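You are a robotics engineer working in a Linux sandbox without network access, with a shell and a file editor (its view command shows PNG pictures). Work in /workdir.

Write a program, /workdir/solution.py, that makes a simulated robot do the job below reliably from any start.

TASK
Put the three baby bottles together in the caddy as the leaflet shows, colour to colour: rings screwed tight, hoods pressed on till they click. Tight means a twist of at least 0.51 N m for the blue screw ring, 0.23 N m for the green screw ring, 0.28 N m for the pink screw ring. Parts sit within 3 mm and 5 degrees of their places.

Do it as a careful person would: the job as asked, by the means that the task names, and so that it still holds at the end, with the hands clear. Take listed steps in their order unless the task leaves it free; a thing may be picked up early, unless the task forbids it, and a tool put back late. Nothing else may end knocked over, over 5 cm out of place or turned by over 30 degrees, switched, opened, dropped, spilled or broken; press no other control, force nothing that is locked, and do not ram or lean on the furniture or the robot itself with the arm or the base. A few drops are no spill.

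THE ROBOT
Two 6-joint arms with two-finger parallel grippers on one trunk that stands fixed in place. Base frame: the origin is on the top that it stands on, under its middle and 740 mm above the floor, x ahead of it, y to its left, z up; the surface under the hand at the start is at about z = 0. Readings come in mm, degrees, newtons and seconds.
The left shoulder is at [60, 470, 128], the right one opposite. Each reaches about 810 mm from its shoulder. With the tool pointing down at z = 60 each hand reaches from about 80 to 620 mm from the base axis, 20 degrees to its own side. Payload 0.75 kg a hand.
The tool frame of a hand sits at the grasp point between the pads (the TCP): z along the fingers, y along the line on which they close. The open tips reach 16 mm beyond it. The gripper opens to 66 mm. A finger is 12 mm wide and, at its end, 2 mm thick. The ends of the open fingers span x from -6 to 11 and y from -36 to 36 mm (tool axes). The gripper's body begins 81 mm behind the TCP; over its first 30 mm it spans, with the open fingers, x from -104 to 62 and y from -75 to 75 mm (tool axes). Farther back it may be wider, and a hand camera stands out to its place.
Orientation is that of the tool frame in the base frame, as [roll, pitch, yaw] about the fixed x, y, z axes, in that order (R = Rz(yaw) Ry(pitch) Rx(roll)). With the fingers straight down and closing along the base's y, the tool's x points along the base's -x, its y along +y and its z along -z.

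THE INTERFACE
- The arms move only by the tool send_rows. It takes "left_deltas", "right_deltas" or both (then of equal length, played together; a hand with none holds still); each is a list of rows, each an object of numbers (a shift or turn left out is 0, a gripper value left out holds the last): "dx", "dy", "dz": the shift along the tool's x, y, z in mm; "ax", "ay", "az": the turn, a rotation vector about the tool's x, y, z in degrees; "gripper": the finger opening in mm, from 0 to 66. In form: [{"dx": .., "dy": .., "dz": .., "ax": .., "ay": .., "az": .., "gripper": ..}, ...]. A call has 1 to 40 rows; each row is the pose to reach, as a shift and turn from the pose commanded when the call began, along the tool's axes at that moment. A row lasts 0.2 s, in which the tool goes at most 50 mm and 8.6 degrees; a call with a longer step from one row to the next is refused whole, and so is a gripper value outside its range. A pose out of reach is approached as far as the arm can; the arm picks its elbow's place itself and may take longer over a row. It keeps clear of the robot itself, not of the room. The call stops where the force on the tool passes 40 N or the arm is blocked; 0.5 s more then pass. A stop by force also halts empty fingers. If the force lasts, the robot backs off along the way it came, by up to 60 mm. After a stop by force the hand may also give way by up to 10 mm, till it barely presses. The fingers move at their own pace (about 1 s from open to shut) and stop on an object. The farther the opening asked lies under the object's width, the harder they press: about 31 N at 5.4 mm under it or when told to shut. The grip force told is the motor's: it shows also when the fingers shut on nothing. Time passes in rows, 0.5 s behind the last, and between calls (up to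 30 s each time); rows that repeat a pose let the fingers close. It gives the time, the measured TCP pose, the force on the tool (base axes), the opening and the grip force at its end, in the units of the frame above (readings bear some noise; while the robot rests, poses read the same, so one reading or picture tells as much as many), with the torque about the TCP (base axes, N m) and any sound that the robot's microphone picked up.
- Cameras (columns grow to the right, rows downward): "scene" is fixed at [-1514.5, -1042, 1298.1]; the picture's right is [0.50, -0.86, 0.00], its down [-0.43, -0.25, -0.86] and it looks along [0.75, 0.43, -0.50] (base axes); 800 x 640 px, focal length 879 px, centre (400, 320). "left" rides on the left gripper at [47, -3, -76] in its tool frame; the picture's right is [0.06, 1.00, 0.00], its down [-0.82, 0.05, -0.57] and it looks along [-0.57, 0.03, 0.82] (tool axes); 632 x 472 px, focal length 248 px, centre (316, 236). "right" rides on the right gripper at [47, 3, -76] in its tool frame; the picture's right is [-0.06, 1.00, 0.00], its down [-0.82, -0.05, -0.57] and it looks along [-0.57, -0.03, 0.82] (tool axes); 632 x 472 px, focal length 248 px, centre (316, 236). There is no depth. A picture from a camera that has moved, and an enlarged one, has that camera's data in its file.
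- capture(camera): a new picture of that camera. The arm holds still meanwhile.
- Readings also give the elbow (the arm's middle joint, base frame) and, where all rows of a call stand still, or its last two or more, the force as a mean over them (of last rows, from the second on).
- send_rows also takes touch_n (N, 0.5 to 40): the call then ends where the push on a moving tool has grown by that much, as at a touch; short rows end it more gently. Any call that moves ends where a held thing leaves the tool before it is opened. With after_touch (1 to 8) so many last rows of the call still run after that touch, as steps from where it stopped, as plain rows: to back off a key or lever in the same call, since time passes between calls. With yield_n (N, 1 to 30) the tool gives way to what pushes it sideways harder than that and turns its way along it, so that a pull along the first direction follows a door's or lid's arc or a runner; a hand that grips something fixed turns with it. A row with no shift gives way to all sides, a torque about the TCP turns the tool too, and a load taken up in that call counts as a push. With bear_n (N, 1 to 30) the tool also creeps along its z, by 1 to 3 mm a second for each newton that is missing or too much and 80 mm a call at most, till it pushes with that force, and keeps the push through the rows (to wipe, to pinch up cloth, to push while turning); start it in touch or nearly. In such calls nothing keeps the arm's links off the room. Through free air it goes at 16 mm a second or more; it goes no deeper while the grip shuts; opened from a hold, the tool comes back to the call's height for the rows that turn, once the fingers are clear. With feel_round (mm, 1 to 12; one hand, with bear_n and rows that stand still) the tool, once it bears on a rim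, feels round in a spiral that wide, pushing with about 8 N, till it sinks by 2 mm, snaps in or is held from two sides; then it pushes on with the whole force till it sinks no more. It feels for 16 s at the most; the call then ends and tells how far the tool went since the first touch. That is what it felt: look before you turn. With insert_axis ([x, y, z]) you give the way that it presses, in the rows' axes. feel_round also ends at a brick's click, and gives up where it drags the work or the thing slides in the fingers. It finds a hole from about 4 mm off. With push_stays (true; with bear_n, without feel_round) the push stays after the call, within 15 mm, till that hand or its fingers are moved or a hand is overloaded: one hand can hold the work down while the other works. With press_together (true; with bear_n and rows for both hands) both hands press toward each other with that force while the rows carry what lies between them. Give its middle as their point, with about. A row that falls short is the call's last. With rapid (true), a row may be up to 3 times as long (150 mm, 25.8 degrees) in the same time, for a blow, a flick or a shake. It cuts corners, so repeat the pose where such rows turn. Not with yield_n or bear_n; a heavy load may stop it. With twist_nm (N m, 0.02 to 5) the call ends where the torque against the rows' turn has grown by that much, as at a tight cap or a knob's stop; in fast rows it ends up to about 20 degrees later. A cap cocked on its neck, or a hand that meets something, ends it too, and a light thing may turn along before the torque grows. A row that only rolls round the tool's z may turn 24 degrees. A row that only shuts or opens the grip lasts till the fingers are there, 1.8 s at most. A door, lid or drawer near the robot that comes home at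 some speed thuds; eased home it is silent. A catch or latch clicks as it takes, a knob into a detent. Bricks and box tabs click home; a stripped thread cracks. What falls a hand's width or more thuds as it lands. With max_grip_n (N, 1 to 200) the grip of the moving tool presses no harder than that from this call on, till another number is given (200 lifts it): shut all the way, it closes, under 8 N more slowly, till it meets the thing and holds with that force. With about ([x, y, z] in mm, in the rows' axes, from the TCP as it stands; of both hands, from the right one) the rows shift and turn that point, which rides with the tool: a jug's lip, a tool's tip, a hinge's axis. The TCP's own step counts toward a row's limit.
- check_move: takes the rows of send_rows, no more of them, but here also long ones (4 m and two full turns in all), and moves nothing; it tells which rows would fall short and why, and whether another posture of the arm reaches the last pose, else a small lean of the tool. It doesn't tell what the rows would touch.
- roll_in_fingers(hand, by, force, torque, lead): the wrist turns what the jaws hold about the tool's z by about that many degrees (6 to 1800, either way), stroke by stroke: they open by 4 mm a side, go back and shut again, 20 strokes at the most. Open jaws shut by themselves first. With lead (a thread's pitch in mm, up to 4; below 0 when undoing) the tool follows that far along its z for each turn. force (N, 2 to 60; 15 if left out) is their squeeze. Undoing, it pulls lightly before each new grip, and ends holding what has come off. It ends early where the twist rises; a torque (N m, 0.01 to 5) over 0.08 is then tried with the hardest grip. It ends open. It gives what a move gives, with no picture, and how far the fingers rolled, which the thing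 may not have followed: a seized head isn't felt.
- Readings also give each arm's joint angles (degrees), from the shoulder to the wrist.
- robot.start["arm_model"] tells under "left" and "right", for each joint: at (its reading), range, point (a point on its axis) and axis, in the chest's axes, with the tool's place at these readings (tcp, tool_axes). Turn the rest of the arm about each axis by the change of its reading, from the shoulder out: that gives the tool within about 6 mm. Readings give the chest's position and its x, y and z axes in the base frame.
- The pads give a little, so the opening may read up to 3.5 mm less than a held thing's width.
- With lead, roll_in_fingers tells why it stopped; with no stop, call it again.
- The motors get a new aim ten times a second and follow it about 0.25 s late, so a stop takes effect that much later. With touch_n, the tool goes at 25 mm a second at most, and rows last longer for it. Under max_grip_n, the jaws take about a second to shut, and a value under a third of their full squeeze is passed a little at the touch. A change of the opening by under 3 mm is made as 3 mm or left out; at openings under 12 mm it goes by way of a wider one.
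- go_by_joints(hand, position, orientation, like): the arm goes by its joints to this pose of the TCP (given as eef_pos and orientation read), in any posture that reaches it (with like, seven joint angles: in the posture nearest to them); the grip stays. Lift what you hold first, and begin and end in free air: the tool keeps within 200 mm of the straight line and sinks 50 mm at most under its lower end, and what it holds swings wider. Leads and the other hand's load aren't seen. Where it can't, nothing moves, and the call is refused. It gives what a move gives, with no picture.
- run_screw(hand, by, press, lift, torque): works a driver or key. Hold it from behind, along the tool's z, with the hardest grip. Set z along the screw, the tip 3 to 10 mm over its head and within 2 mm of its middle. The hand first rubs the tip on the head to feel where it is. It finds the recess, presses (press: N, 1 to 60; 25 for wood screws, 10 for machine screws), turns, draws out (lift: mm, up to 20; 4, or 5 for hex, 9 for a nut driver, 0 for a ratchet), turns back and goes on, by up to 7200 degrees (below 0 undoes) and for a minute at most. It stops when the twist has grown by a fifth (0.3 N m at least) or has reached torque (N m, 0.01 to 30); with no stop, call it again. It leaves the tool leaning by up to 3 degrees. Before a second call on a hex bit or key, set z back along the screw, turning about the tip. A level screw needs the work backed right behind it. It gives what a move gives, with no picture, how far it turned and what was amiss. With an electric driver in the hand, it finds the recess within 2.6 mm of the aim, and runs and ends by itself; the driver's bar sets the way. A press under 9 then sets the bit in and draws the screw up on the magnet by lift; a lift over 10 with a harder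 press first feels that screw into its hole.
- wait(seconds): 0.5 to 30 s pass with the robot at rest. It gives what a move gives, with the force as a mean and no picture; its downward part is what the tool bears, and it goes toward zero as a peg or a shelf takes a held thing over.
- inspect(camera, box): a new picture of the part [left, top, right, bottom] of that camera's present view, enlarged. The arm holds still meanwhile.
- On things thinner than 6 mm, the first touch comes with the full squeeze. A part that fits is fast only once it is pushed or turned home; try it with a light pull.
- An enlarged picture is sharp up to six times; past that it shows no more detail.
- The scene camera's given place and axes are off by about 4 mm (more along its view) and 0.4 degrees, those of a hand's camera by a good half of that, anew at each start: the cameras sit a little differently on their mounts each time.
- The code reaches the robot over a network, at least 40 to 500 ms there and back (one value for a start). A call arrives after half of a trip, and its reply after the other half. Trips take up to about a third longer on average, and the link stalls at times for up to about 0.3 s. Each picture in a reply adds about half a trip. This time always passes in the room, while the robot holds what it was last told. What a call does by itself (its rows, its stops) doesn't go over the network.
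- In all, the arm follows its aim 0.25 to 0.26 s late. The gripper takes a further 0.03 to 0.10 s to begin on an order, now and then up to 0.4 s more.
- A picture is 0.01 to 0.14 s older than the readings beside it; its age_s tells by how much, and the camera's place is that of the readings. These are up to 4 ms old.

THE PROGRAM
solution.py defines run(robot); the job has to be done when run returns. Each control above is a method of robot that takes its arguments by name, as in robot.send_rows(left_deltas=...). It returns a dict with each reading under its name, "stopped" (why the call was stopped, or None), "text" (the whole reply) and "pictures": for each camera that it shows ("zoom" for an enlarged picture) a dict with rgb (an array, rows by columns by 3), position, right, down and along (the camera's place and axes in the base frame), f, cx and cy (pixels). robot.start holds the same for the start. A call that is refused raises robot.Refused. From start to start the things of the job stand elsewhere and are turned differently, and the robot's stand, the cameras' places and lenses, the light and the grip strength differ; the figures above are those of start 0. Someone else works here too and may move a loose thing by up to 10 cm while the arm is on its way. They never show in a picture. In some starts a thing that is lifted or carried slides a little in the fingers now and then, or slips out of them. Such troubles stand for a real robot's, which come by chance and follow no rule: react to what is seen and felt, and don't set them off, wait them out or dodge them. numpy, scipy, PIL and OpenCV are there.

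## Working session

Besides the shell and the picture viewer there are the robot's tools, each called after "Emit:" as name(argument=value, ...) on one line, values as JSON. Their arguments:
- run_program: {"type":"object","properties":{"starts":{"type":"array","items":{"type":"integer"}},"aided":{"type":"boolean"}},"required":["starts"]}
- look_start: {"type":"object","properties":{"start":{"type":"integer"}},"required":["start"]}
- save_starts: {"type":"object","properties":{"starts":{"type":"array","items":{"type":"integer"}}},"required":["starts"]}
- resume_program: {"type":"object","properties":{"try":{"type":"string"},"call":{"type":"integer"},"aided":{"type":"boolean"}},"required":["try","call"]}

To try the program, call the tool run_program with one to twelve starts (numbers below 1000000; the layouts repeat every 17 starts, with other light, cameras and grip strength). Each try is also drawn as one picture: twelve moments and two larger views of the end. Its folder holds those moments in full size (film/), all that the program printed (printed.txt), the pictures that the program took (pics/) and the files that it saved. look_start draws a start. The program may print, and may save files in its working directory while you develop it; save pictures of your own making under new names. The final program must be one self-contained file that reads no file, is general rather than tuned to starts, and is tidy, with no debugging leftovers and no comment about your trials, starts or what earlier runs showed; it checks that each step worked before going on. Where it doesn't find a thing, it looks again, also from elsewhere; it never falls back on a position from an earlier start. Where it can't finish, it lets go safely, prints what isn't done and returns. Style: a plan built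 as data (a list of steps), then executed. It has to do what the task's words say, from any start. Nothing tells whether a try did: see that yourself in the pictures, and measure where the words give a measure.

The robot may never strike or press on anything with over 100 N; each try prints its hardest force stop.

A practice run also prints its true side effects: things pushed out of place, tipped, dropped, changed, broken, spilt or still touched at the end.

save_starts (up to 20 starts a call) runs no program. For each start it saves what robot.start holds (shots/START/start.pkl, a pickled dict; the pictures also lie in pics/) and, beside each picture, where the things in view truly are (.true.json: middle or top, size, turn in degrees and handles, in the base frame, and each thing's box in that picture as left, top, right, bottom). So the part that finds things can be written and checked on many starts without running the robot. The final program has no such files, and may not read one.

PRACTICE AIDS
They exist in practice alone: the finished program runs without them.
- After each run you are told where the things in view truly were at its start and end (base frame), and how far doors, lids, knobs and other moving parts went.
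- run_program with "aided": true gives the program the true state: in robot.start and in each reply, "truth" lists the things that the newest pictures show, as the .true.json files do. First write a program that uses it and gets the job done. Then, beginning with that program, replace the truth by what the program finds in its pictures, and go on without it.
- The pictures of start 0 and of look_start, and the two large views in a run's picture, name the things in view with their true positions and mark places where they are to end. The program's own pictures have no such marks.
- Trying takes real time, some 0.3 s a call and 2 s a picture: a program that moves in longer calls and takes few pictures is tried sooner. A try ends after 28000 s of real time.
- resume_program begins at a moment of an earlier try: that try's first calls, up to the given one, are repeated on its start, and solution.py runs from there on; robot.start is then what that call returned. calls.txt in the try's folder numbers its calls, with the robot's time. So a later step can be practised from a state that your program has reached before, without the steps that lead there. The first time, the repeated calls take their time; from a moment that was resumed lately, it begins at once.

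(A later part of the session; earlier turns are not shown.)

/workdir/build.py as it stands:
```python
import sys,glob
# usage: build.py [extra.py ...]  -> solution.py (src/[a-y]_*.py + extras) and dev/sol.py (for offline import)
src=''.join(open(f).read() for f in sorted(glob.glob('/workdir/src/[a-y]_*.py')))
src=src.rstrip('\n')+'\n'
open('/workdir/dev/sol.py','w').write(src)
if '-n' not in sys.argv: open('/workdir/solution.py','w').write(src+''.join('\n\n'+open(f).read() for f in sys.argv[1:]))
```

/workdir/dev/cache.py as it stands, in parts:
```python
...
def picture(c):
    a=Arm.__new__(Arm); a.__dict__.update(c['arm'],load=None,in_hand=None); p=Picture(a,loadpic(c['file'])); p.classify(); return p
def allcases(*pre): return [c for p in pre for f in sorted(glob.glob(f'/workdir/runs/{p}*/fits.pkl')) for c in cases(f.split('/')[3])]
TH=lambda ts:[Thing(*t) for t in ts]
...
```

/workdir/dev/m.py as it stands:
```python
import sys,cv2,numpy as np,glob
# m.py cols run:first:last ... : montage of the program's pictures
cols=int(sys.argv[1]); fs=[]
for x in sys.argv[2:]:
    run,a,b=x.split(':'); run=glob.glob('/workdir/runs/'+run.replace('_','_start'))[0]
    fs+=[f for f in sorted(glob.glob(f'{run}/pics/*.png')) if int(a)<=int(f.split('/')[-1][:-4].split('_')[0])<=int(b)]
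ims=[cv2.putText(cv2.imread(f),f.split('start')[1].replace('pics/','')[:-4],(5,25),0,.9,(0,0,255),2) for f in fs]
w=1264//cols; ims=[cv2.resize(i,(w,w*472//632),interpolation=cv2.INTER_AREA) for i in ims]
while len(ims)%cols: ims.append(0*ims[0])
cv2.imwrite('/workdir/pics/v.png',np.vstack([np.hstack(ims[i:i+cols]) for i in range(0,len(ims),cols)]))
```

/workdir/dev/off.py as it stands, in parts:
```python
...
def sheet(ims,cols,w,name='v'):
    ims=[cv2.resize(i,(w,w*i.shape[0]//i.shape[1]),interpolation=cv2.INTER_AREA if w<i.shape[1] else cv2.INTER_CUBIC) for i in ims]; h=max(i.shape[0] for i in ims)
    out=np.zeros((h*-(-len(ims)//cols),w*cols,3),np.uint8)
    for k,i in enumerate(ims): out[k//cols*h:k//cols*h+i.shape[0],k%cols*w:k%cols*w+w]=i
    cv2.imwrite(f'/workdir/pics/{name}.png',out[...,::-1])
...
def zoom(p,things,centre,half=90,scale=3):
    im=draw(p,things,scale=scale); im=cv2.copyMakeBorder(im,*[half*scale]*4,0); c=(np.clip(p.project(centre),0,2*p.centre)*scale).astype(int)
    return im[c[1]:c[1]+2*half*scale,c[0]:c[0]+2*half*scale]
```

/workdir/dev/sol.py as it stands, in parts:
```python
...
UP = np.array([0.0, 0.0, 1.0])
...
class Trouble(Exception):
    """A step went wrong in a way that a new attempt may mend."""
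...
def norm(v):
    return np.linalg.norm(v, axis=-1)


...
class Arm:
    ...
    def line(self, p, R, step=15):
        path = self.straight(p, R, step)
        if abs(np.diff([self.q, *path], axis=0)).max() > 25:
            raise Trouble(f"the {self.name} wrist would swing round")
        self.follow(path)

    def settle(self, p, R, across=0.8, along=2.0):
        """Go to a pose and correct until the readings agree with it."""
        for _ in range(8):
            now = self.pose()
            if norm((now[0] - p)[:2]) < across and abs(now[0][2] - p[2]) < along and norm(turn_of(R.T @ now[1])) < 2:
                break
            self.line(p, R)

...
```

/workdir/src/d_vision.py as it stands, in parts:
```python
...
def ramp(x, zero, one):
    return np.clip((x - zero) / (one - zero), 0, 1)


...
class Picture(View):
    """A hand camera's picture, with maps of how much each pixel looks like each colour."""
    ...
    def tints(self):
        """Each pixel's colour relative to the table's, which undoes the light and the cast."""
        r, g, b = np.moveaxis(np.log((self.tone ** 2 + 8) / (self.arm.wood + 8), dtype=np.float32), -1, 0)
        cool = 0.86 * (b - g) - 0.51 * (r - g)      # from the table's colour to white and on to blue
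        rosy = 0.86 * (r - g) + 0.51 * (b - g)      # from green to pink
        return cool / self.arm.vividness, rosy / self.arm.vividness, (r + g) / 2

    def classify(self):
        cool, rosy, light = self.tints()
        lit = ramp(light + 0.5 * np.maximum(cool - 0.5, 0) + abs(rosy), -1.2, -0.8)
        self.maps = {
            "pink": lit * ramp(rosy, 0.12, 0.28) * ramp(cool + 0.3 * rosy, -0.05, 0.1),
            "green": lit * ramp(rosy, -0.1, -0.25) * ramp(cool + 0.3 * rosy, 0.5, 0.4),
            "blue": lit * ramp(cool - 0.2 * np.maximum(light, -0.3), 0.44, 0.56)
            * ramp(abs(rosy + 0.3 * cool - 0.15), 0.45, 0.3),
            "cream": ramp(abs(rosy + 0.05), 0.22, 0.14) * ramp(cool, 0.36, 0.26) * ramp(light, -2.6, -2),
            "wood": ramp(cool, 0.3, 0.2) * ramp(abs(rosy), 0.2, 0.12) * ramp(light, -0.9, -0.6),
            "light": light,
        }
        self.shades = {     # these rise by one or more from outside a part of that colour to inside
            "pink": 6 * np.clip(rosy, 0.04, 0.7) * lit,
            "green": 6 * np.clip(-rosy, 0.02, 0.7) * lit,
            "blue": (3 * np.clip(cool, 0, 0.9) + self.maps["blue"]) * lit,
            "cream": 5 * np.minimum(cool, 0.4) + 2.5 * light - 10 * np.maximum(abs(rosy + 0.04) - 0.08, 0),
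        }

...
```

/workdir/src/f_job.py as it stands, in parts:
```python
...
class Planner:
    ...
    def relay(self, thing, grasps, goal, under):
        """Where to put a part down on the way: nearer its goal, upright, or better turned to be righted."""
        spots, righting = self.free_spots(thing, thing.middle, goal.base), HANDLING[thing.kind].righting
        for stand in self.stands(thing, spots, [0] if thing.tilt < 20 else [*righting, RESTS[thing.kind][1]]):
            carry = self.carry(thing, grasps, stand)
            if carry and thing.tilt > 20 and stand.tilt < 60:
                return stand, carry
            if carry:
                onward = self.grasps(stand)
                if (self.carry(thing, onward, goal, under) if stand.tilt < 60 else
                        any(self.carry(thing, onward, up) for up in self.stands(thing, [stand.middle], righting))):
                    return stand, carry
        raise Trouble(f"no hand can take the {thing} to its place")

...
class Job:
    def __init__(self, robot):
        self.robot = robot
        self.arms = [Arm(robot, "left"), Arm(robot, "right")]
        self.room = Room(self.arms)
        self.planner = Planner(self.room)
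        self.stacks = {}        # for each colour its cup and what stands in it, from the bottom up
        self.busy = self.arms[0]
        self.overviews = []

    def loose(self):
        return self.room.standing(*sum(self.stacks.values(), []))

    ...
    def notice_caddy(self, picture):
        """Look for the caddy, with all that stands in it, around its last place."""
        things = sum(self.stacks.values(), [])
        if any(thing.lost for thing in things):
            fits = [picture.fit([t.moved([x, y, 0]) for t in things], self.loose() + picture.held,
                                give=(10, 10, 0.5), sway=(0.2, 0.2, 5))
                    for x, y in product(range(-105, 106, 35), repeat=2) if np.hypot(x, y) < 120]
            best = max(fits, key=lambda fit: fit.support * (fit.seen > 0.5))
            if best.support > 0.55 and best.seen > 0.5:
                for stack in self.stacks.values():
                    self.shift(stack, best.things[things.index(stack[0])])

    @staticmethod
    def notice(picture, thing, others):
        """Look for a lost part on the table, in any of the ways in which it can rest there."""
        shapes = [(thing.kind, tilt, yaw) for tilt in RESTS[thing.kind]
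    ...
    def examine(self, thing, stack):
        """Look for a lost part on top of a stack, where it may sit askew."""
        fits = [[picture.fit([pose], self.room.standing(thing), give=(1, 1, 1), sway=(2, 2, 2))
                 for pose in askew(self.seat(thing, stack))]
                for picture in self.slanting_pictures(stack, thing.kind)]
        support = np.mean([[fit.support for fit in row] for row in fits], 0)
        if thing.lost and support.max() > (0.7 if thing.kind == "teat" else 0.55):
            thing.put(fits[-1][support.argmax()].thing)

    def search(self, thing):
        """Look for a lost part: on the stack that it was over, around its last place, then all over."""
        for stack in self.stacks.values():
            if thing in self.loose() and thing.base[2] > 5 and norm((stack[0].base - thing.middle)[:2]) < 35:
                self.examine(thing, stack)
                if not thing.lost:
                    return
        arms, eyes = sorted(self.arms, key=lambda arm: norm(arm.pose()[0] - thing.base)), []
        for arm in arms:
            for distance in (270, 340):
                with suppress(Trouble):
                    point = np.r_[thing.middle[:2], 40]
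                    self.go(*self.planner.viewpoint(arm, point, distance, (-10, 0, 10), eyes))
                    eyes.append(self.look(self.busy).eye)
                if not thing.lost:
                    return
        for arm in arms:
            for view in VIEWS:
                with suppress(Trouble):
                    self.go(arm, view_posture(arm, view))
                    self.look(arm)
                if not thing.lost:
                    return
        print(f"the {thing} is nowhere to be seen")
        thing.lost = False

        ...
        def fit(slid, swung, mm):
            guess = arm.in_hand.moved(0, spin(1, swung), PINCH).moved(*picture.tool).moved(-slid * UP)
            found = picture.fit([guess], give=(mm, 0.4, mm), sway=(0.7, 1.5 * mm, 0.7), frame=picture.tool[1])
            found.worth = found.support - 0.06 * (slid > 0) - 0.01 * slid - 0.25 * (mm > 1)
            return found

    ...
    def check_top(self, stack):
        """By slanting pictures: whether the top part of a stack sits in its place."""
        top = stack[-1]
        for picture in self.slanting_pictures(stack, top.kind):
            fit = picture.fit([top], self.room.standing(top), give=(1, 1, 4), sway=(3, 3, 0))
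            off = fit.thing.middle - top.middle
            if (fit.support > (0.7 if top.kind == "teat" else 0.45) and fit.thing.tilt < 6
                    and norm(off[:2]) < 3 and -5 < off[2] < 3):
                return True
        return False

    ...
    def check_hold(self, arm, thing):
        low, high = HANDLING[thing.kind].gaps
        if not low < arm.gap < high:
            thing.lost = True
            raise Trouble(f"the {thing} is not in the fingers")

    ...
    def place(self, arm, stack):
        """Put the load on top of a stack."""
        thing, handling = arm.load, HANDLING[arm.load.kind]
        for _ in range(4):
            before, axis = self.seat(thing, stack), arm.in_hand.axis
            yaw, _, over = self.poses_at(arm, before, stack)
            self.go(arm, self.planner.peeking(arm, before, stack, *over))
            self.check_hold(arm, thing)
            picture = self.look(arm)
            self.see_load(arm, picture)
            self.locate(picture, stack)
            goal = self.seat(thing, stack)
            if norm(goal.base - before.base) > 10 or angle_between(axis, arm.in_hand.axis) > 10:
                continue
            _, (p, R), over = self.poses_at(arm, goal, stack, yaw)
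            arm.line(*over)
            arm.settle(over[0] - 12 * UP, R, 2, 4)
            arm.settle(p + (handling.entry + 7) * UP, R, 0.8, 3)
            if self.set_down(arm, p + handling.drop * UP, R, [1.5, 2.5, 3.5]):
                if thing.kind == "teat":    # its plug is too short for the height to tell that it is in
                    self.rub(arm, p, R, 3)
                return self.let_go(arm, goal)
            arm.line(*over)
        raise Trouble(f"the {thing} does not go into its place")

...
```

View /workdir/pics/v.png

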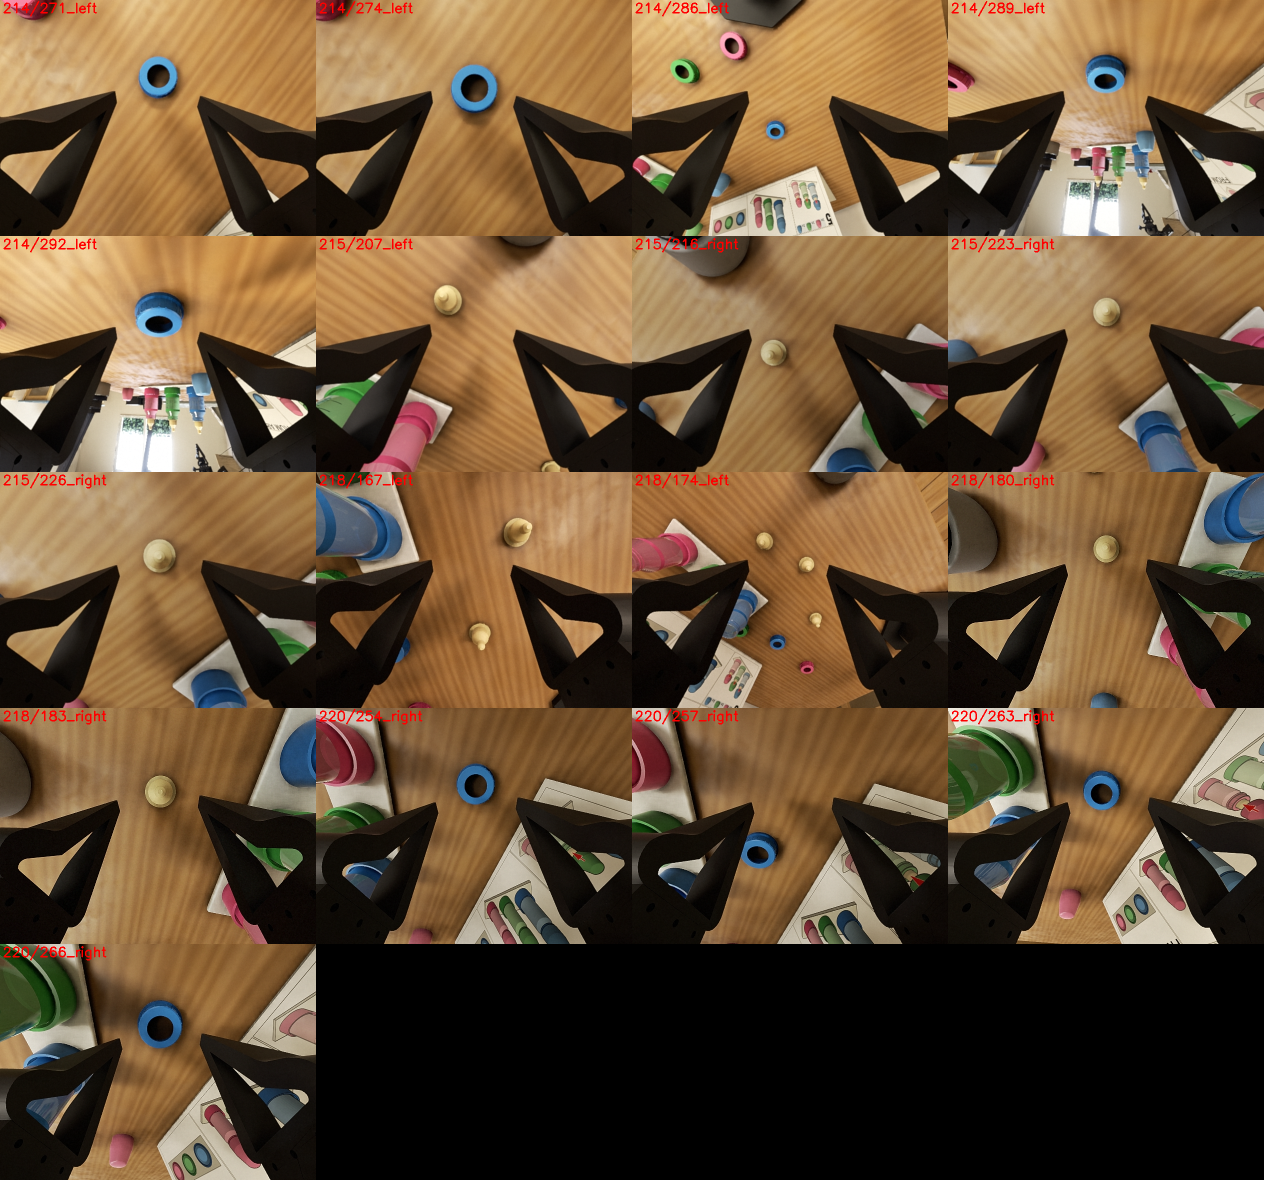

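```bash
cd /workdir; cat > dev/t35.py <<'E'
import sys; sys.path.insert(0,'/workdir/dev')
from cache import *
cl=Picture.classify
def variant(a,b):
    def classify(s):
        cl(s); cool,rosy,light=s.tints()
        s.maps['cream']=ramp(abs(rosy + 0.05), 0.22, 0.14) * ramp(cool, a, b) * ramp(light, -2.6, -2)
    Picture.classify=classify
C=[c for c in allcases('050','051','052','053','054','055') if any(f['who']=='see_load' and f['things'][0][0]=='teat' for f in c['fits'])]
out=[]
for a,b in ((.36,.26),(.44,.34)):
    variant(a,b); R=[]
    for c in C:
        p=picture(c); fs=[f for f in c['fits'] if f['who']=='see_load'][:5]
        fits=[p.fit(TH(f['things']),**f['k']) for f in fs]
        w=[f.support-.06*(s>0)-.01*s for f,s in zip(fits,(0,2.5,5,7.5,10))]; i=np.argmax(w)
        R.append([*fits[i].thing.middle,fits[i].support,i])
    out.append(np.array(R))
d=norm(out[0][:,:3]-out[1][:,:3]); print(len(d),np.percentile(d,[50,90,100]),[np.percentile(o[:,3],[0,10,50]).round(2).tolist() for o in out],(out[0][:,4]!=out[1][:,4]).sum())
E
python3 dev/t35.py
python3 - <<'E'
import sys; sys.path.insert(0,'dev'); from ed import *
sub('d_vision.py','ramp(cool, 0.36, 0.26) * ramp(light, -2.6, -2)','ramp(cool, 0.44, 0.34) * ramp(light, -2.6, -2)')
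sub('f_job.py','(0.7 if thing.kind == "teat" else 0.55)','(0.66 if thing.kind == "teat" else 0.55)')
sub('f_job.py','(0.7 if top.kind == "teat" else 0.45)','(0.68 if top.kind == "teat" else 0.45)')
sub('f_job.py','''        for stack in self.stacks.values():
            if thing in self.loose() and thing.base[2] > 5 and norm((stack[0].base - thing.middle)[:2]) < 35:
                self.examine(thing, stack)
                if not thing.lost:
                    return
''','''        if thing is self.lowered[0] and thing in self.loose():
            self.examine(*self.lowered)
            if not thing.lost:
                return
''')
sub('f_job.py','''on the stack that it was over, around''','''on the stack that it was lowered onto, around''')
sub('f_job.py','''        self.busy = self.arms[0]
''','''        self.lowered = None, None   # the part that was last lowered onto a stack, and that stack
        self.busy = self.arms[0]
''')
sub('f_job.py','''            arm.line(*over)
            arm.settle(over[0] - 12 * UP, R, 2, 4)''','''            self.lowered = thing, stack
            arm.line(*over)
            arm.settle(over[0] - 12 * UP, R, 2, 4)''')
sub('f_job.py','''        raise Trouble(f"no hand can take the {thing} to its place")''','''        thing.lost = True
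        raise Trouble(f"no hand can take the {thing} to its place")''')
E
python3 build.py; awk 'length>120{print FILENAME": "FNR": "$0}' src/*.py
```

```text
54 [0.  0.1 1.9] [[0.61, 0.72, 0.87], [0.41, 0.75, 0.88]] 0
src/d_vision.py: 173:             miss = along[best] + np.clip(0.25 * (after - before) / np.maximum(2 * peak - before - after, 1e-3), -0.5, 0.5)
```

```bash
cd /workdir; cat >> dev/t35.py <<'E'
ims=[]
for i in np.argsort(-d)[:3]:
    c=C[i]; print(c['run'],c['n'],out[0][i],out[1][i],out[0][i][3].round(2),out[1][i][3].round(2))
    for a,b in ((.36,.26),(.44,.34)):
        variant(a,b); p=picture(c); f=[f for f in c['fits'] if f['who']=='see_load'][int(out[0][i][4])]
        fit=p.fit(TH(f['things']),**f['k']); ims.append(zoom(p,fit.things,fit.thing.middle,55,4))
sheet(ims,2,400)
E
python3 dev/t35.py
```

```text
54 [0.  0.1 1.9] [[0.61, 0.72, 0.87], [0.41, 0.75, 0.88]] 0
050_start137 148 [ 400.  -184.5  184.9    0.6    0. ] [ 400.2 -185.8  183.6    0.4    0. ] 0.63 0.41
050_start137 248 [392.2 -22.3 183.2   0.9   0. ] [392.  -22.6 183.1   0.9   0. ] 0.86 0.88
055_start162 271 [365.9 -81.8 162.2   0.7   0. ] [365.7 -81.8 162.3   1.    0. ] 0.74 0.96
```

View /workdir/pics/v.png

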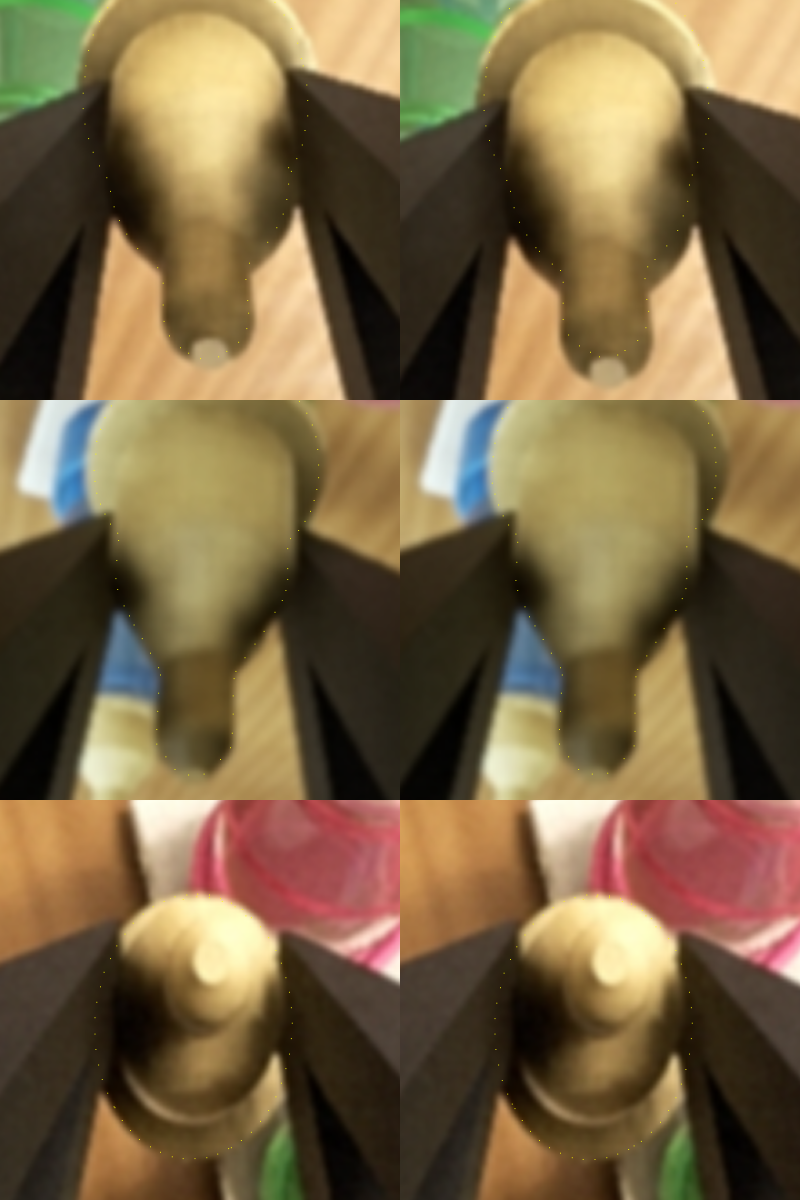

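```bash
cd /workdir; python3 - <<'E'
import sys; sys.path.insert(0,'dev'); from ed import *
sub('d_vision.py','''            miss = along[best] + np.clip(0.25 * (after - before) / np.maximum(2 * peak - before - after, 1e-3), -0.5, 0.5)
''','''            bend = np.maximum(2 * peak - before - after, 1e-3)
            miss = along[best] + np.clip(0.25 * (after - before) / bend, -0.5, 0.5)
''')
E
python3 build.py; cp solution.py keep/v060.py
```

```text
(no output)
```

Emit:
run_program(starts=[227,212,217,204,205,206])

```text
start 227: the program ran to its end; ended at 1521 s after 994 calls; force stops 0; side effects: none; picture: runs/061_start227/film.png
truly, at the start (base frame, mm): bottle caddy middle [195.0, 26.0, 17.0], turned -13.0 degrees; blue baby bottle middle [288.0, -187.0, 53.0], turned 160.0 degrees; bottle teat middle [97.0, 305.0, 20.0], turned -95.0 degrees; green baby bottle middle [322.0, -86.0, 53.0], turned -101.0 degrees; bottle teat middle [432.0, 434.0, 20.0], turned -22.0 degrees; pink baby bottle middle [230.0, -85.0, 53.0], turned 168.0 degrees; bottle teat middle [115.0, 141.0, 20.0], turned -78.0 degrees; blue screw ring middle [344.0, 363.0, 8.0], turned -40.0 degrees; blue bottle hood middle [197.0, 143.0, 26.0], turned 103.0 degrees; green screw ring middle [369.0, 124.0, 8.0], turned -7.0 degrees; green bottle hood middle [152.0, -266.0, 26.0], turned 47.0 degrees; pink screw ring middle [287.0, 169.0, 8.0], turned 9.0 degrees; pink bottle hood middle [108.0, -149.0, 26.0], turned 94.0 degrees; baby bottle leaflet middle [575.0, 49.0, 133.0], turned -101.0 degrees
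truly, at the end (base frame, mm): bottle caddy middle [201.0, 28.0, 17.0], turned -15.0 degrees; blue baby bottle middle [121.0, 50.0, 63.0], turned -162.0 degrees; bottle teat middle [203.0, 26.0, 133.0], turned -36.0 degrees; green baby bottle middle [201.0, 27.0, 63.0], turned -96.0 degrees; bottle teat middle [284.0, 6.0, 133.0], turned 176.0 degrees; pink baby bottle middle [282.0, 5.0, 63.0], turned 144.0 degrees; bottle teat middle [120.0, 49.0, 132.0], turned -125.0 degrees; blue screw ring middle [121.0, 50.0, 113.0], turned -163.0 degrees; blue bottle hood middle [197.0, 143.0, 26.0], turned 103.0 degrees; green screw ring middle [369.0, 124.0, 8.0], turned -7.0 degrees; green bottle hood middle [152.0, -266.0, 26.0], turned 47.0 degrees; pink bottle hood middle [108.0, -149.0, 26.0], turned 94.0 degrees
tighten ring blue: the blue ring is not tight
tighten ring blue: the blue ring is not tight
tighten ring blue: the blue ring is not tight
tighten ring blue: the blue ring is not tight
tighten ring blue: the blue ring is not tight
tighten ring blue: the blue ring is not tight
tighten ring blue: the blue ring is not tight
tighten ring blue: the blue ring is not tight
not done: tighten ring blue, put ring green, tighten ring green, put ring pink, tighten ring pink, put hood blue, press hood blue, put hood green, press hood green, put hood pink, press hood pink

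start 212: the program ran to its end; ended at 1482 s after 840 calls; force stops 0; side effects: none; picture: runs/061_start212/film.png
truly, at the start (base frame, mm): bottle caddy middle [191.0, -36.0, 17.0], turned 21.0 degrees; blue baby bottle middle [186.0, -220.0, 53.0], turned 80.0 degrees; bottle teat middle [399.0, 19.0, 20.0], turned -14.0 degrees; green baby bottle middle [377.0, -104.0, 53.0], turned 134.0 degrees; bottle teat middle [377.0, 528.0, 20.0], turned -21.0 degrees; pink baby bottle middle [157.0, -364.0, 53.0], turned 44.0 degrees; bottle teat middle [223.0, 390.0, 20.0], turned 0.0 degrees; blue screw ring middle [303.0, 288.0, 8.0], turned 6.0 degrees; blue bottle hood middle [210.0, 164.0, 26.0], turned -117.0 degrees; green screw ring middle [212.0, 296.0, 8.0], turned -103.0 degrees; green bottle hood middle [306.0, -291.0, 26.0], turned 94.0 degrees; pink screw ring middle [407.0, 214.0, 8.0], turned 68.0 degrees; pink bottle hood middle [506.0, -252.0, 26.0], turned 108.0 degrees; baby bottle leaflet middle [608.0, 52.0, 133.0], turned -84.0 degrees
truly, at the end (base frame, mm): bottle caddy middle [197.0, -38.0, 17.0], turned 20.0 degrees; blue baby bottle middle [118.0, -65.0, 63.0], turned 32.0 degrees; green baby bottle middle [196.0, -37.0, 63.0], turned 46.0 degrees; bottle teat middle [275.0, -10.0, 132.0], turned -71.0 degrees; pink baby bottle middle [275.0, -9.0, 63.0], turned -161.0 degrees; blue bottle hood middle [118.0, -65.0, 135.0], turned -45.0 degrees; green screw ring middle [196.0, -37.0, 113.0], turned 13.0 degrees; green bottle hood middle [206.0, -31.0, 139.0], turned -143.0 degrees; pink screw ring middle [275.0, -9.0, 113.0], turned 152.0 degrees; pink bottle hood middle [506.0, -252.0, 26.0], turned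 108.0 degrees
tighten ring blue: the right hand was stopped: out of reach
tighten ring blue: the blue ring is not tight
tighten ring blue: the right hand was stopped: out of reach
tighten ring blue: the right hand was stopped: out of reach
put hood green: the green hood has moved
put hood green: the hood does not sit in its place
put hood green: the green hood is not where it was
put hood green: the green hood is not where it was
put hood green: the green cup is not where it was
put hood green: the green cup is not where it was
put hood green: the green cup is not where it was
put hood green: the green cup is not where it was
not done: put hood green, press hood green, put hood pink, press hood pink

start 217: the program ran to its end; ended at 1394 s after 944 calls; force stops 0; side effects: none; picture: runs/061_start217/film.png
truly, at the start (base frame, mm): bottle caddy middle [204.0, 47.0, 17.0], turned -21.0 degrees; blue baby bottle middle [283.0, -308.0, 53.0], turned -162.0 degrees; bottle teat middle [162.0, 235.0, 20.0], turned 166.0 degrees; green baby bottle middle [263.0, -187.0, 53.0], turned -17.0 degrees; bottle teat middle [239.0, 344.0, 20.0], turned -116.0 degrees; pink baby bottle middle [511.0, -331.0, 53.0], turned 70.0 degrees; bottle teat middle [353.0, 456.0, 20.0], turned 84.0 degrees; blue screw ring middle [414.0, 131.0, 8.0], turned 5.0 degrees; blue bottle hood middle [357.0, -121.0, 26.0], turned 53.0 degrees; green screw ring middle [236.0, 198.0, 8.0], turned 34.0 degrees; green bottle hood middle [122.0, -274.0, 26.0], turned 126.0 degrees; pink screw ring middle [427.0, 211.0, 8.0], turned 81.0 degrees; pink bottle hood middle [430.0, 41.0, 26.0], turned -51.0 degrees; baby bottle leaflet middle [605.0, 73.0, 133.0],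 turned -90.0 degrees
truly, at the end (base frame, mm): bottle caddy middle [211.0, 43.0, 17.0], turned -22.0 degrees; blue baby bottle middle [133.0, 74.0, 63.0], turned -168.0 degrees; bottle teat middle [133.0, 74.0, 132.0], turned 168.0 degrees; green baby bottle middle [211.0, 43.0, 63.0], turned -18.0 degrees; bottle teat middle [211.0, 44.0, 133.0], turned -57.0 degrees; pink baby bottle middle [289.0, 13.0, 63.0], turned 109.0 degrees; bottle teat middle [289.0, 14.0, 133.0], turned -75.0 degrees; blue screw ring middle [133.0, 74.0, 113.0], turned -134.0 degrees; blue bottle hood middle [357.0, -121.0, 26.0], turned 53.0 degrees; green screw ring middle [236.0, 198.0, 8.0], turned 34.0 degrees; green bottle hood middle [122.0, -274.0, 26.0], turned 126.0 degrees; pink screw ring middle [427.0, 211.0, 8.0], turned 81.0 degrees; pink bottle hood middle [430.0, 41.0, 26.0], turned -51.0 degrees
tighten ring blue: the blue ring is not tight
tighten ring blue: the blue ring is not tight
tighten ring blue: the blue ring is not tight
tighten ring blue: the blue ring is not tight
tighten ring blue: the blue ring is not tight
tighten ring blue: the blue ring is not tight
tighten ring blue: the blue ring is not tight
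tighten ring blue: the blue ring is not tight
not done: tighten ring blue, put ring green, tighten ring green, put ring pink, tighten ring pink, put hood blue, press hood blue, put hood green, press hood green, put hood pink, press hood pink

start 204: the program ran to its end; ended at 907 s after 595 calls; force stops 0; side effects: none; picture: runs/061_start204/film.png
truly, at the start (base frame, mm): bottle caddy middle [179.0, 64.0, 17.0], turned -94.0 degrees; blue baby bottle middle [404.0, -413.0, 53.0], turned -61.0 degrees; bottle teat middle [111.0, 308.0, 20.0], turned -172.0 degrees; green baby bottle middle [567.0, -233.0, 53.0], turned -55.0 degrees; bottle teat middle [437.0, 55.0, 20.0], turned -22.0 degrees; pink baby bottle middle [398.0, -95.0, 53.0], turned 84.0 degrees; bottle teat middle [416.0, 457.0, 20.0], turned 168.0 degrees; blue screw ring middle [321.0, 123.0, 8.0], turned -83.0 degrees; blue bottle hood middle [328.0, -192.0, 26.0], turned 133.0 degrees; green screw ring middle [330.0, 293.0, 8.0], turned 136.0 degrees; green bottle hood middle [241.0, -318.0, 26.0], turned 53.0 degrees; pink screw ring middle [215.0, 333.0, 8.0], turned -87.0 degrees; pink bottle hood middle [88.0, -339.0, 26.0], turned -56.0 degrees; baby bottle leaflet middle [641.0, 96.0, 133.0], turned -94.0 degrees
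truly, at the end (base frame, mm): bottle caddy middle [173.0, 74.0, 17.0], turned -96.0 degrees; blue baby bottle middle [183.0, 157.0, 63.0], turned -126.0 degrees; green baby bottle middle [173.0, 74.0, 63.0], turned -127.0 degrees; pink baby bottle middle [165.0, -9.0, 63.0], turned -27.0 degrees; bottle teat middle [164.0, -8.0, 132.0], turned 164.0 degrees; blue screw ring middle [183.0, 157.0, 113.0], turned -66.0 degrees; blue bottle hood middle [183.0, 157.0, 135.0], turned 99.0 degrees; green screw ring middle [173.0, 74.0, 113.0], turned -90.0 degrees; green bottle hood middle [173.0, 74.0, 135.0], turned 64.0 degrees; pink screw ring middle [165.0, -9.0, 113.0], turned 98.0 degrees; pink bottle hood middle [165.0, -9.0, 135.0], turned -154.0 degrees
all three bottles are put together

start 205: the program ran to its end; ended at 1099 s after 709 calls; force stops 0; side effects: none; picture: runs/061_start205/film.png
truly, at the start (base frame, mm): bottle caddy middle [410.0, -120.0, 17.0], turned 82.0 degrees; blue baby bottle middle [211.0, -388.0, 53.0], turned -100.0 degrees; bottle teat middle [350.0, 200.0, 20.0], turned -134.0 degrees; green baby bottle middle [262.0, 0.0, 53.0], turned 112.0 degrees; bottle teat middle [432.0, 118.0, 20.0], turned 159.0 degrees; pink baby bottle middle [318.0, -408.0, 53.0], turned 38.0 degrees; bottle teat middle [188.0, 33.0, 20.0], turned -171.0 degrees; blue screw ring middle [274.0, -247.0, 8.0], turned -178.0 degrees; blue bottle hood middle [186.0, -604.0, 26.0], turned 77.0 degrees; green screw ring middle [107.0, 146.0, 8.0], turned 60.0 degrees; green bottle hood middle [528.0, -329.0, 26.0], turned 97.0 degrees; pink screw ring middle [347.0, 287.0, 8.0], turned -138.0 degrees; pink bottle hood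 middle [341.0, -550.0, 26.0], turned 17.0 degrees; baby bottle leaflet middle [618.0, -64.0, 133.0], turned -83.0 degrees
truly, at the end (base frame, mm): bottle caddy middle [403.0, -125.0, 17.0], turned 85.0 degrees; blue baby bottle middle [395.0, -209.0, 63.0], turned 114.0 degrees; bottle teat middle [412.0, -43.0, 132.0], turned -176.0 degrees; green baby bottle middle [404.0, -125.0, 63.0], turned -86.0 degrees; bottle teat middle [404.0, -125.0, 132.0], turned -19.0 degrees; pink baby bottle middle [411.0, -42.0, 63.0], turned -152.0 degrees; bottle teat middle [395.0, -209.0, 132.0], turned 23.0 degrees; blue screw ring middle [395.0, -209.0, 113.0], turned -144.0 degrees; blue bottle hood middle [395.0, -209.0, 135.0], turned 175.0 degrees; green screw ring middle [404.0, -125.0, 113.0], turned -56.0 degrees; green bottle hood middle [404.0, -125.0, 135.0], turned 144.0 degrees; pink screw ring middle [411.0, -42.0, 113.0], turned 84.0 degrees; pink bottle hood middle [411.0, -42.0, 135.0], turned -153.0 degrees
put teat green: the teat does not sit in its place
put teat pink: the teat does not sit in its place
all three bottles are put together

start 206: the program ran to its end; ended at 1001 s after 584 calls; force stops 0; side effects: none; picture: runs/061_start206/film.png
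truly, at the start (base frame, mm): bottle caddy middle [329.0, -37.0, 17.0], turned -89.0 degrees; blue baby bottle middle [68.0, -242.0, 53.0], turned 71.0 degrees; bottle teat middle [422.0, 284.0, 20.0], turned -22.0 degrees; green baby bottle middle [293.0, -240.0, 53.0], turned -98.0 degrees; bottle teat middle [303.0, 145.0, 20.0], turned 51.0 degrees; pink baby bottle middle [380.0, -363.0, 53.0], turned -108.0 degrees; bottle teat middle [243.0, 321.0, 20.0], turned -62.0 degrees; blue screw ring middle [436.0, 10.0, 8.0], turned 123.0 degrees; blue bottle hood middle [211.0, 37.0, 26.0], turned 52.0 degrees; green screw ring middle [390.0, 170.0, 8.0], turned -171.0 degrees; green bottle hood middle [315.0, -468.0, 26.0], turned -9.0 degrees; pink screw ring middle [212.0, 126.0, 8.0], turned -71.0 degrees; pink bottle hood middle [172.0, -257.0, 26.0], turned -63.0 degrees; baby bottle leaflet middle [621.0, 75.0, 133.0], turned -96.0 degrees
truly, at the end (base frame, mm): bottle caddy middle [328.0, -39.0, 17.0], turned -88.0 degrees; blue baby bottle middle [325.0, 45.0, 63.0], turned -119.0 degrees; bottle teat middle [328.0, -39.0, 132.0], turned -112.0 degrees; green baby bottle middle [328.0, -40.0, 63.0], turned 145.0 degrees; pink baby bottle middle [331.0, -124.0, 63.0], turned 155.0 degrees; bottle teat middle [330.0, -124.0, 132.0], turned -68.0 degrees; blue screw ring middle [325.0, 45.0, 113.0], turned 153.0 degrees; blue bottle hood middle [325.0, 45.0, 135.0], turned 62.0 degrees; green screw ring middle [328.0, -40.0, 113.0], turned -72.0 degrees; green bottle hood middle [328.0, -40.0, 135.0], turned 49.0 degrees; pink screw ring middle [331.0, -124.0, 113.0], turned -47.0 degrees; pink bottle hood middle [331.0, -124.0, 135.0], turned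 -21.0 degrees
all three bottles are put together
```

```bash
cd /workdir; for d in runs/04[3-9]* runs/05[0-8]*; do n=${d##*start}; l=$((n%17)); if [ $l = 6 -o $l = 8 -o $l = 13 ]; then echo $d $l $(grep -c wrench $d/printed.txt) $(grep RESULT $d/printed.txt | cut -c1-150); fi; done; cat dev/t27.py
```

```text
runs/043_start108 6 0 RESULT 5 calls 219 real 964 ['5@198 teat does not sit in its place', '5@205 left hand cannot reach there', '5@212 left hand cannot reach there', '5@21
runs/043_start110 8 0
runs/046_start125 6 24 RESULT 8 calls 400 real 1285 ['8@271 blue ring is not in the fingers', '8@278 blue cup is not where it was', '8@351 blue ring is not tight', '8@400 bl
runs/046_start127 8 47 RESULT DONE calls 718 real 1972 ['8@254 blue ring is not in the fingers', '8@323 blue ring is not tight', '8@333 blue ring is not in the fingers', '12
runs/046_start132 13 25 RESULT DONE calls 581 real 1596 []
runs/048_start127 8 0 RESULT 8 calls 651 real 1171 []
runs/049_start127 8 96 RESULT 8 calls 435 real 541 []
runs/050_start142 6 37 RESULT DONE calls 704 real 1892 ['8@378 blue ring is not tight']
runs/051_start159 6 121 RESULT DONE calls 898 real 2915 ['8@347 blue ring is not tight', '8@422 blue ring is not tight', '8@519 blue ring is not tight', '17@845 pink hood has
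import re,glob,sys
for f in sorted(sum((glob.glob(f'/workdir/runs/{p}*/printed.txt') for p in sys.argv[1:]),[])):
    s=open(f).read()
    for m in re.finditer(r"== \d+ tighten \['ring', '(\w+)'\](.*?)(?=\n== |\Z)",s,re.S):
        for seg in m.group(2).split('screwing')[1:]:
            rows=re.findall(r'wrench push \[(.*?)\] T \[(.*?)\] Tz (\S+) F \[(.*?)\] \d+ ringz (\S+) rel (\d+) byaw (\S+) tilt (\d+)',seg)
            if not rows: continue
            import numpy as np
            rel=np.unwrap([float(r[5]) for r in rows],period=360); by=np.unwrap([float(r[6]) for r in rows],period=360)
            T=[np.array(r[1].split(),float) for r in rows]
            w=re.search(r'wedge \S+ \[(.*?)\]',seg); way=np.array(w.group(1).split(),float) if w else np.zeros(3)
            tq=[t@(np.sin(np.radians(float(r[7])))*way+[0,0,np.cos(np.radians(float(r[7])))]) for t,r in zip(T,rows)]
            print(f.split('/')[3],m.group(1),' '.join(seg.split()[:3]),'rel0',rel[0],'past',rel[0]-rel[-1],'slip',by[0]-by[-1],'tilt',rows[-2][7],'T',' '.join(f'{t:.2f}' for t in tq),'NOT' if 'not tight' in seg else '')
```

View /workdir/runs/061_start212/film.png

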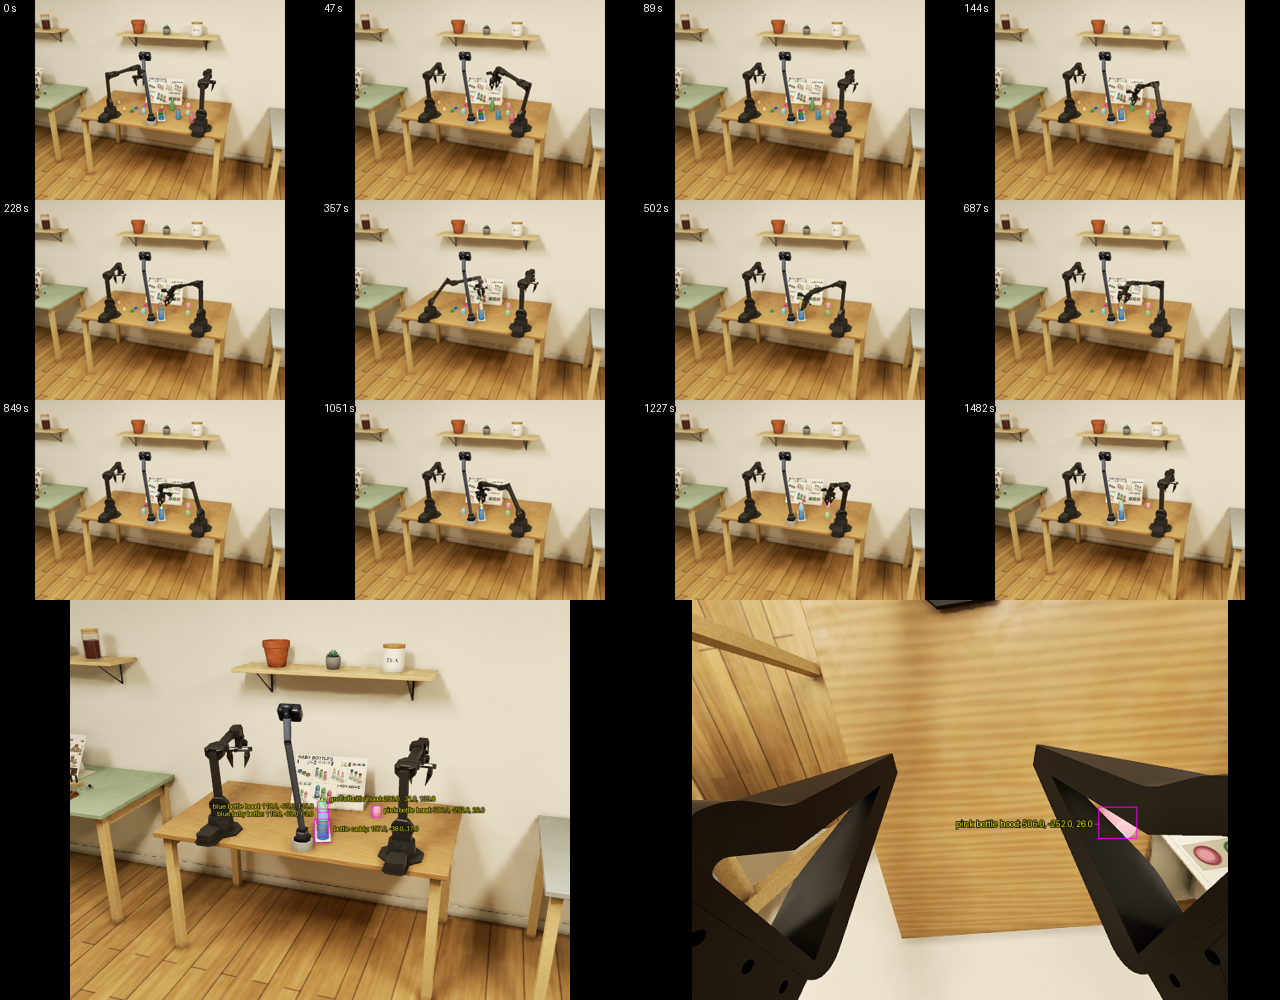

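```bash
cd /workdir; python3 dev/t27.py 050_start142 051_start159 046_start132 | grep blue | cut -c1-260; ls runs/061_start212/pics/*.png | xargs -n1 basename | sed 's/_left.png/L/;s/_right.png/R/' | tail -n 40| tr '\n' ' '; python3 dev/m.py 4 061_212:778:885
```

```text
046_start132 blue left lean -30 rel0 47.0 past 12.0 slip 9.0 tilt 14 T 0.11 -0.01 0.20 0.21 0.30 0.43 0.51 0.72 0.95 -0.15 
050_start142 blue left lean -40 rel0 11.0 past 6.0 slip 14.0 tilt 11 T 0.18 0.11 0.27 0.36 0.41 0.60 0.61 0.59 0.60 -0.14 NOT
050_start142 blue left lean 30 rel0 4.0 past 0.0 slip 15.0 tilt 10 T -0.12 0.22 0.44 0.34 0.38 0.51 0.57 0.71 0.82 0.82 -0.16 
051_start159 blue left lean -30 rel0 176.0 past 8.0 slip 16.0 tilt 10 T 0.05 0.25 0.28 0.46 0.58 0.44 -0.16 -0.15 0.07 0.31 0.34 0.38 0.42 -0.16 0.21 0.05 0.37 0.46 0.42 0.44 -0.16 -0.10 0.13 0.50 0.53 0.65 0.53 0.43 0.06 NOT
051_start159 blue left lean -30 rel0 168.0 past 1.0 slip 20.0 tilt 10 T -0.08 0.13 0.46 0.48 0.43 0.37 -0.19 0.06 0.05 0.25 0.39 0.48 0.40 -0.17 0.12 0.05 0.37 0.38 0.42 0.37 -0.13 0.16 0.26 0.42 0.39 0.56 0.30 0.44 -0.17 NOT
051_start159 blue left lean -40 rel0 167.0 past 1.0 slip -1.0 tilt 11 T -0.09 0.01 0.36 0.48 0.58 0.72 0.61 0.56 -0.22 0.19 0.07 0.38 0.45 0.53 0.57 0.61 -0.18 -0.15 0.10 0.36 0.48 0.44 0.57 0.59 -0.18 0.27 -0.27 0.30 0.56 0.56 0.74 0.78 -0.13 NOT
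051_start159 blue left lean -40 rel0 167.0 past 1.0 slip 13.0 tilt 11 T -0.23 0.19 0.37 0.36 0.41 0.44 -0.25 0.13 0.11 0.47 0.76 -0.19 0.05 0.11 0.40 0.79 -0.22 
644R 699R 702R 705R 713R 729R 746R 749R 753R 762R 765R 772R 775R 783R 795R 798R 801R 807R 810R 813R 817R 820R 826R 829R 832R 835R 838R 843L 846L 851R 857L 864L 867L 873L 876L 882L 885L 888L 895L 898L 
```

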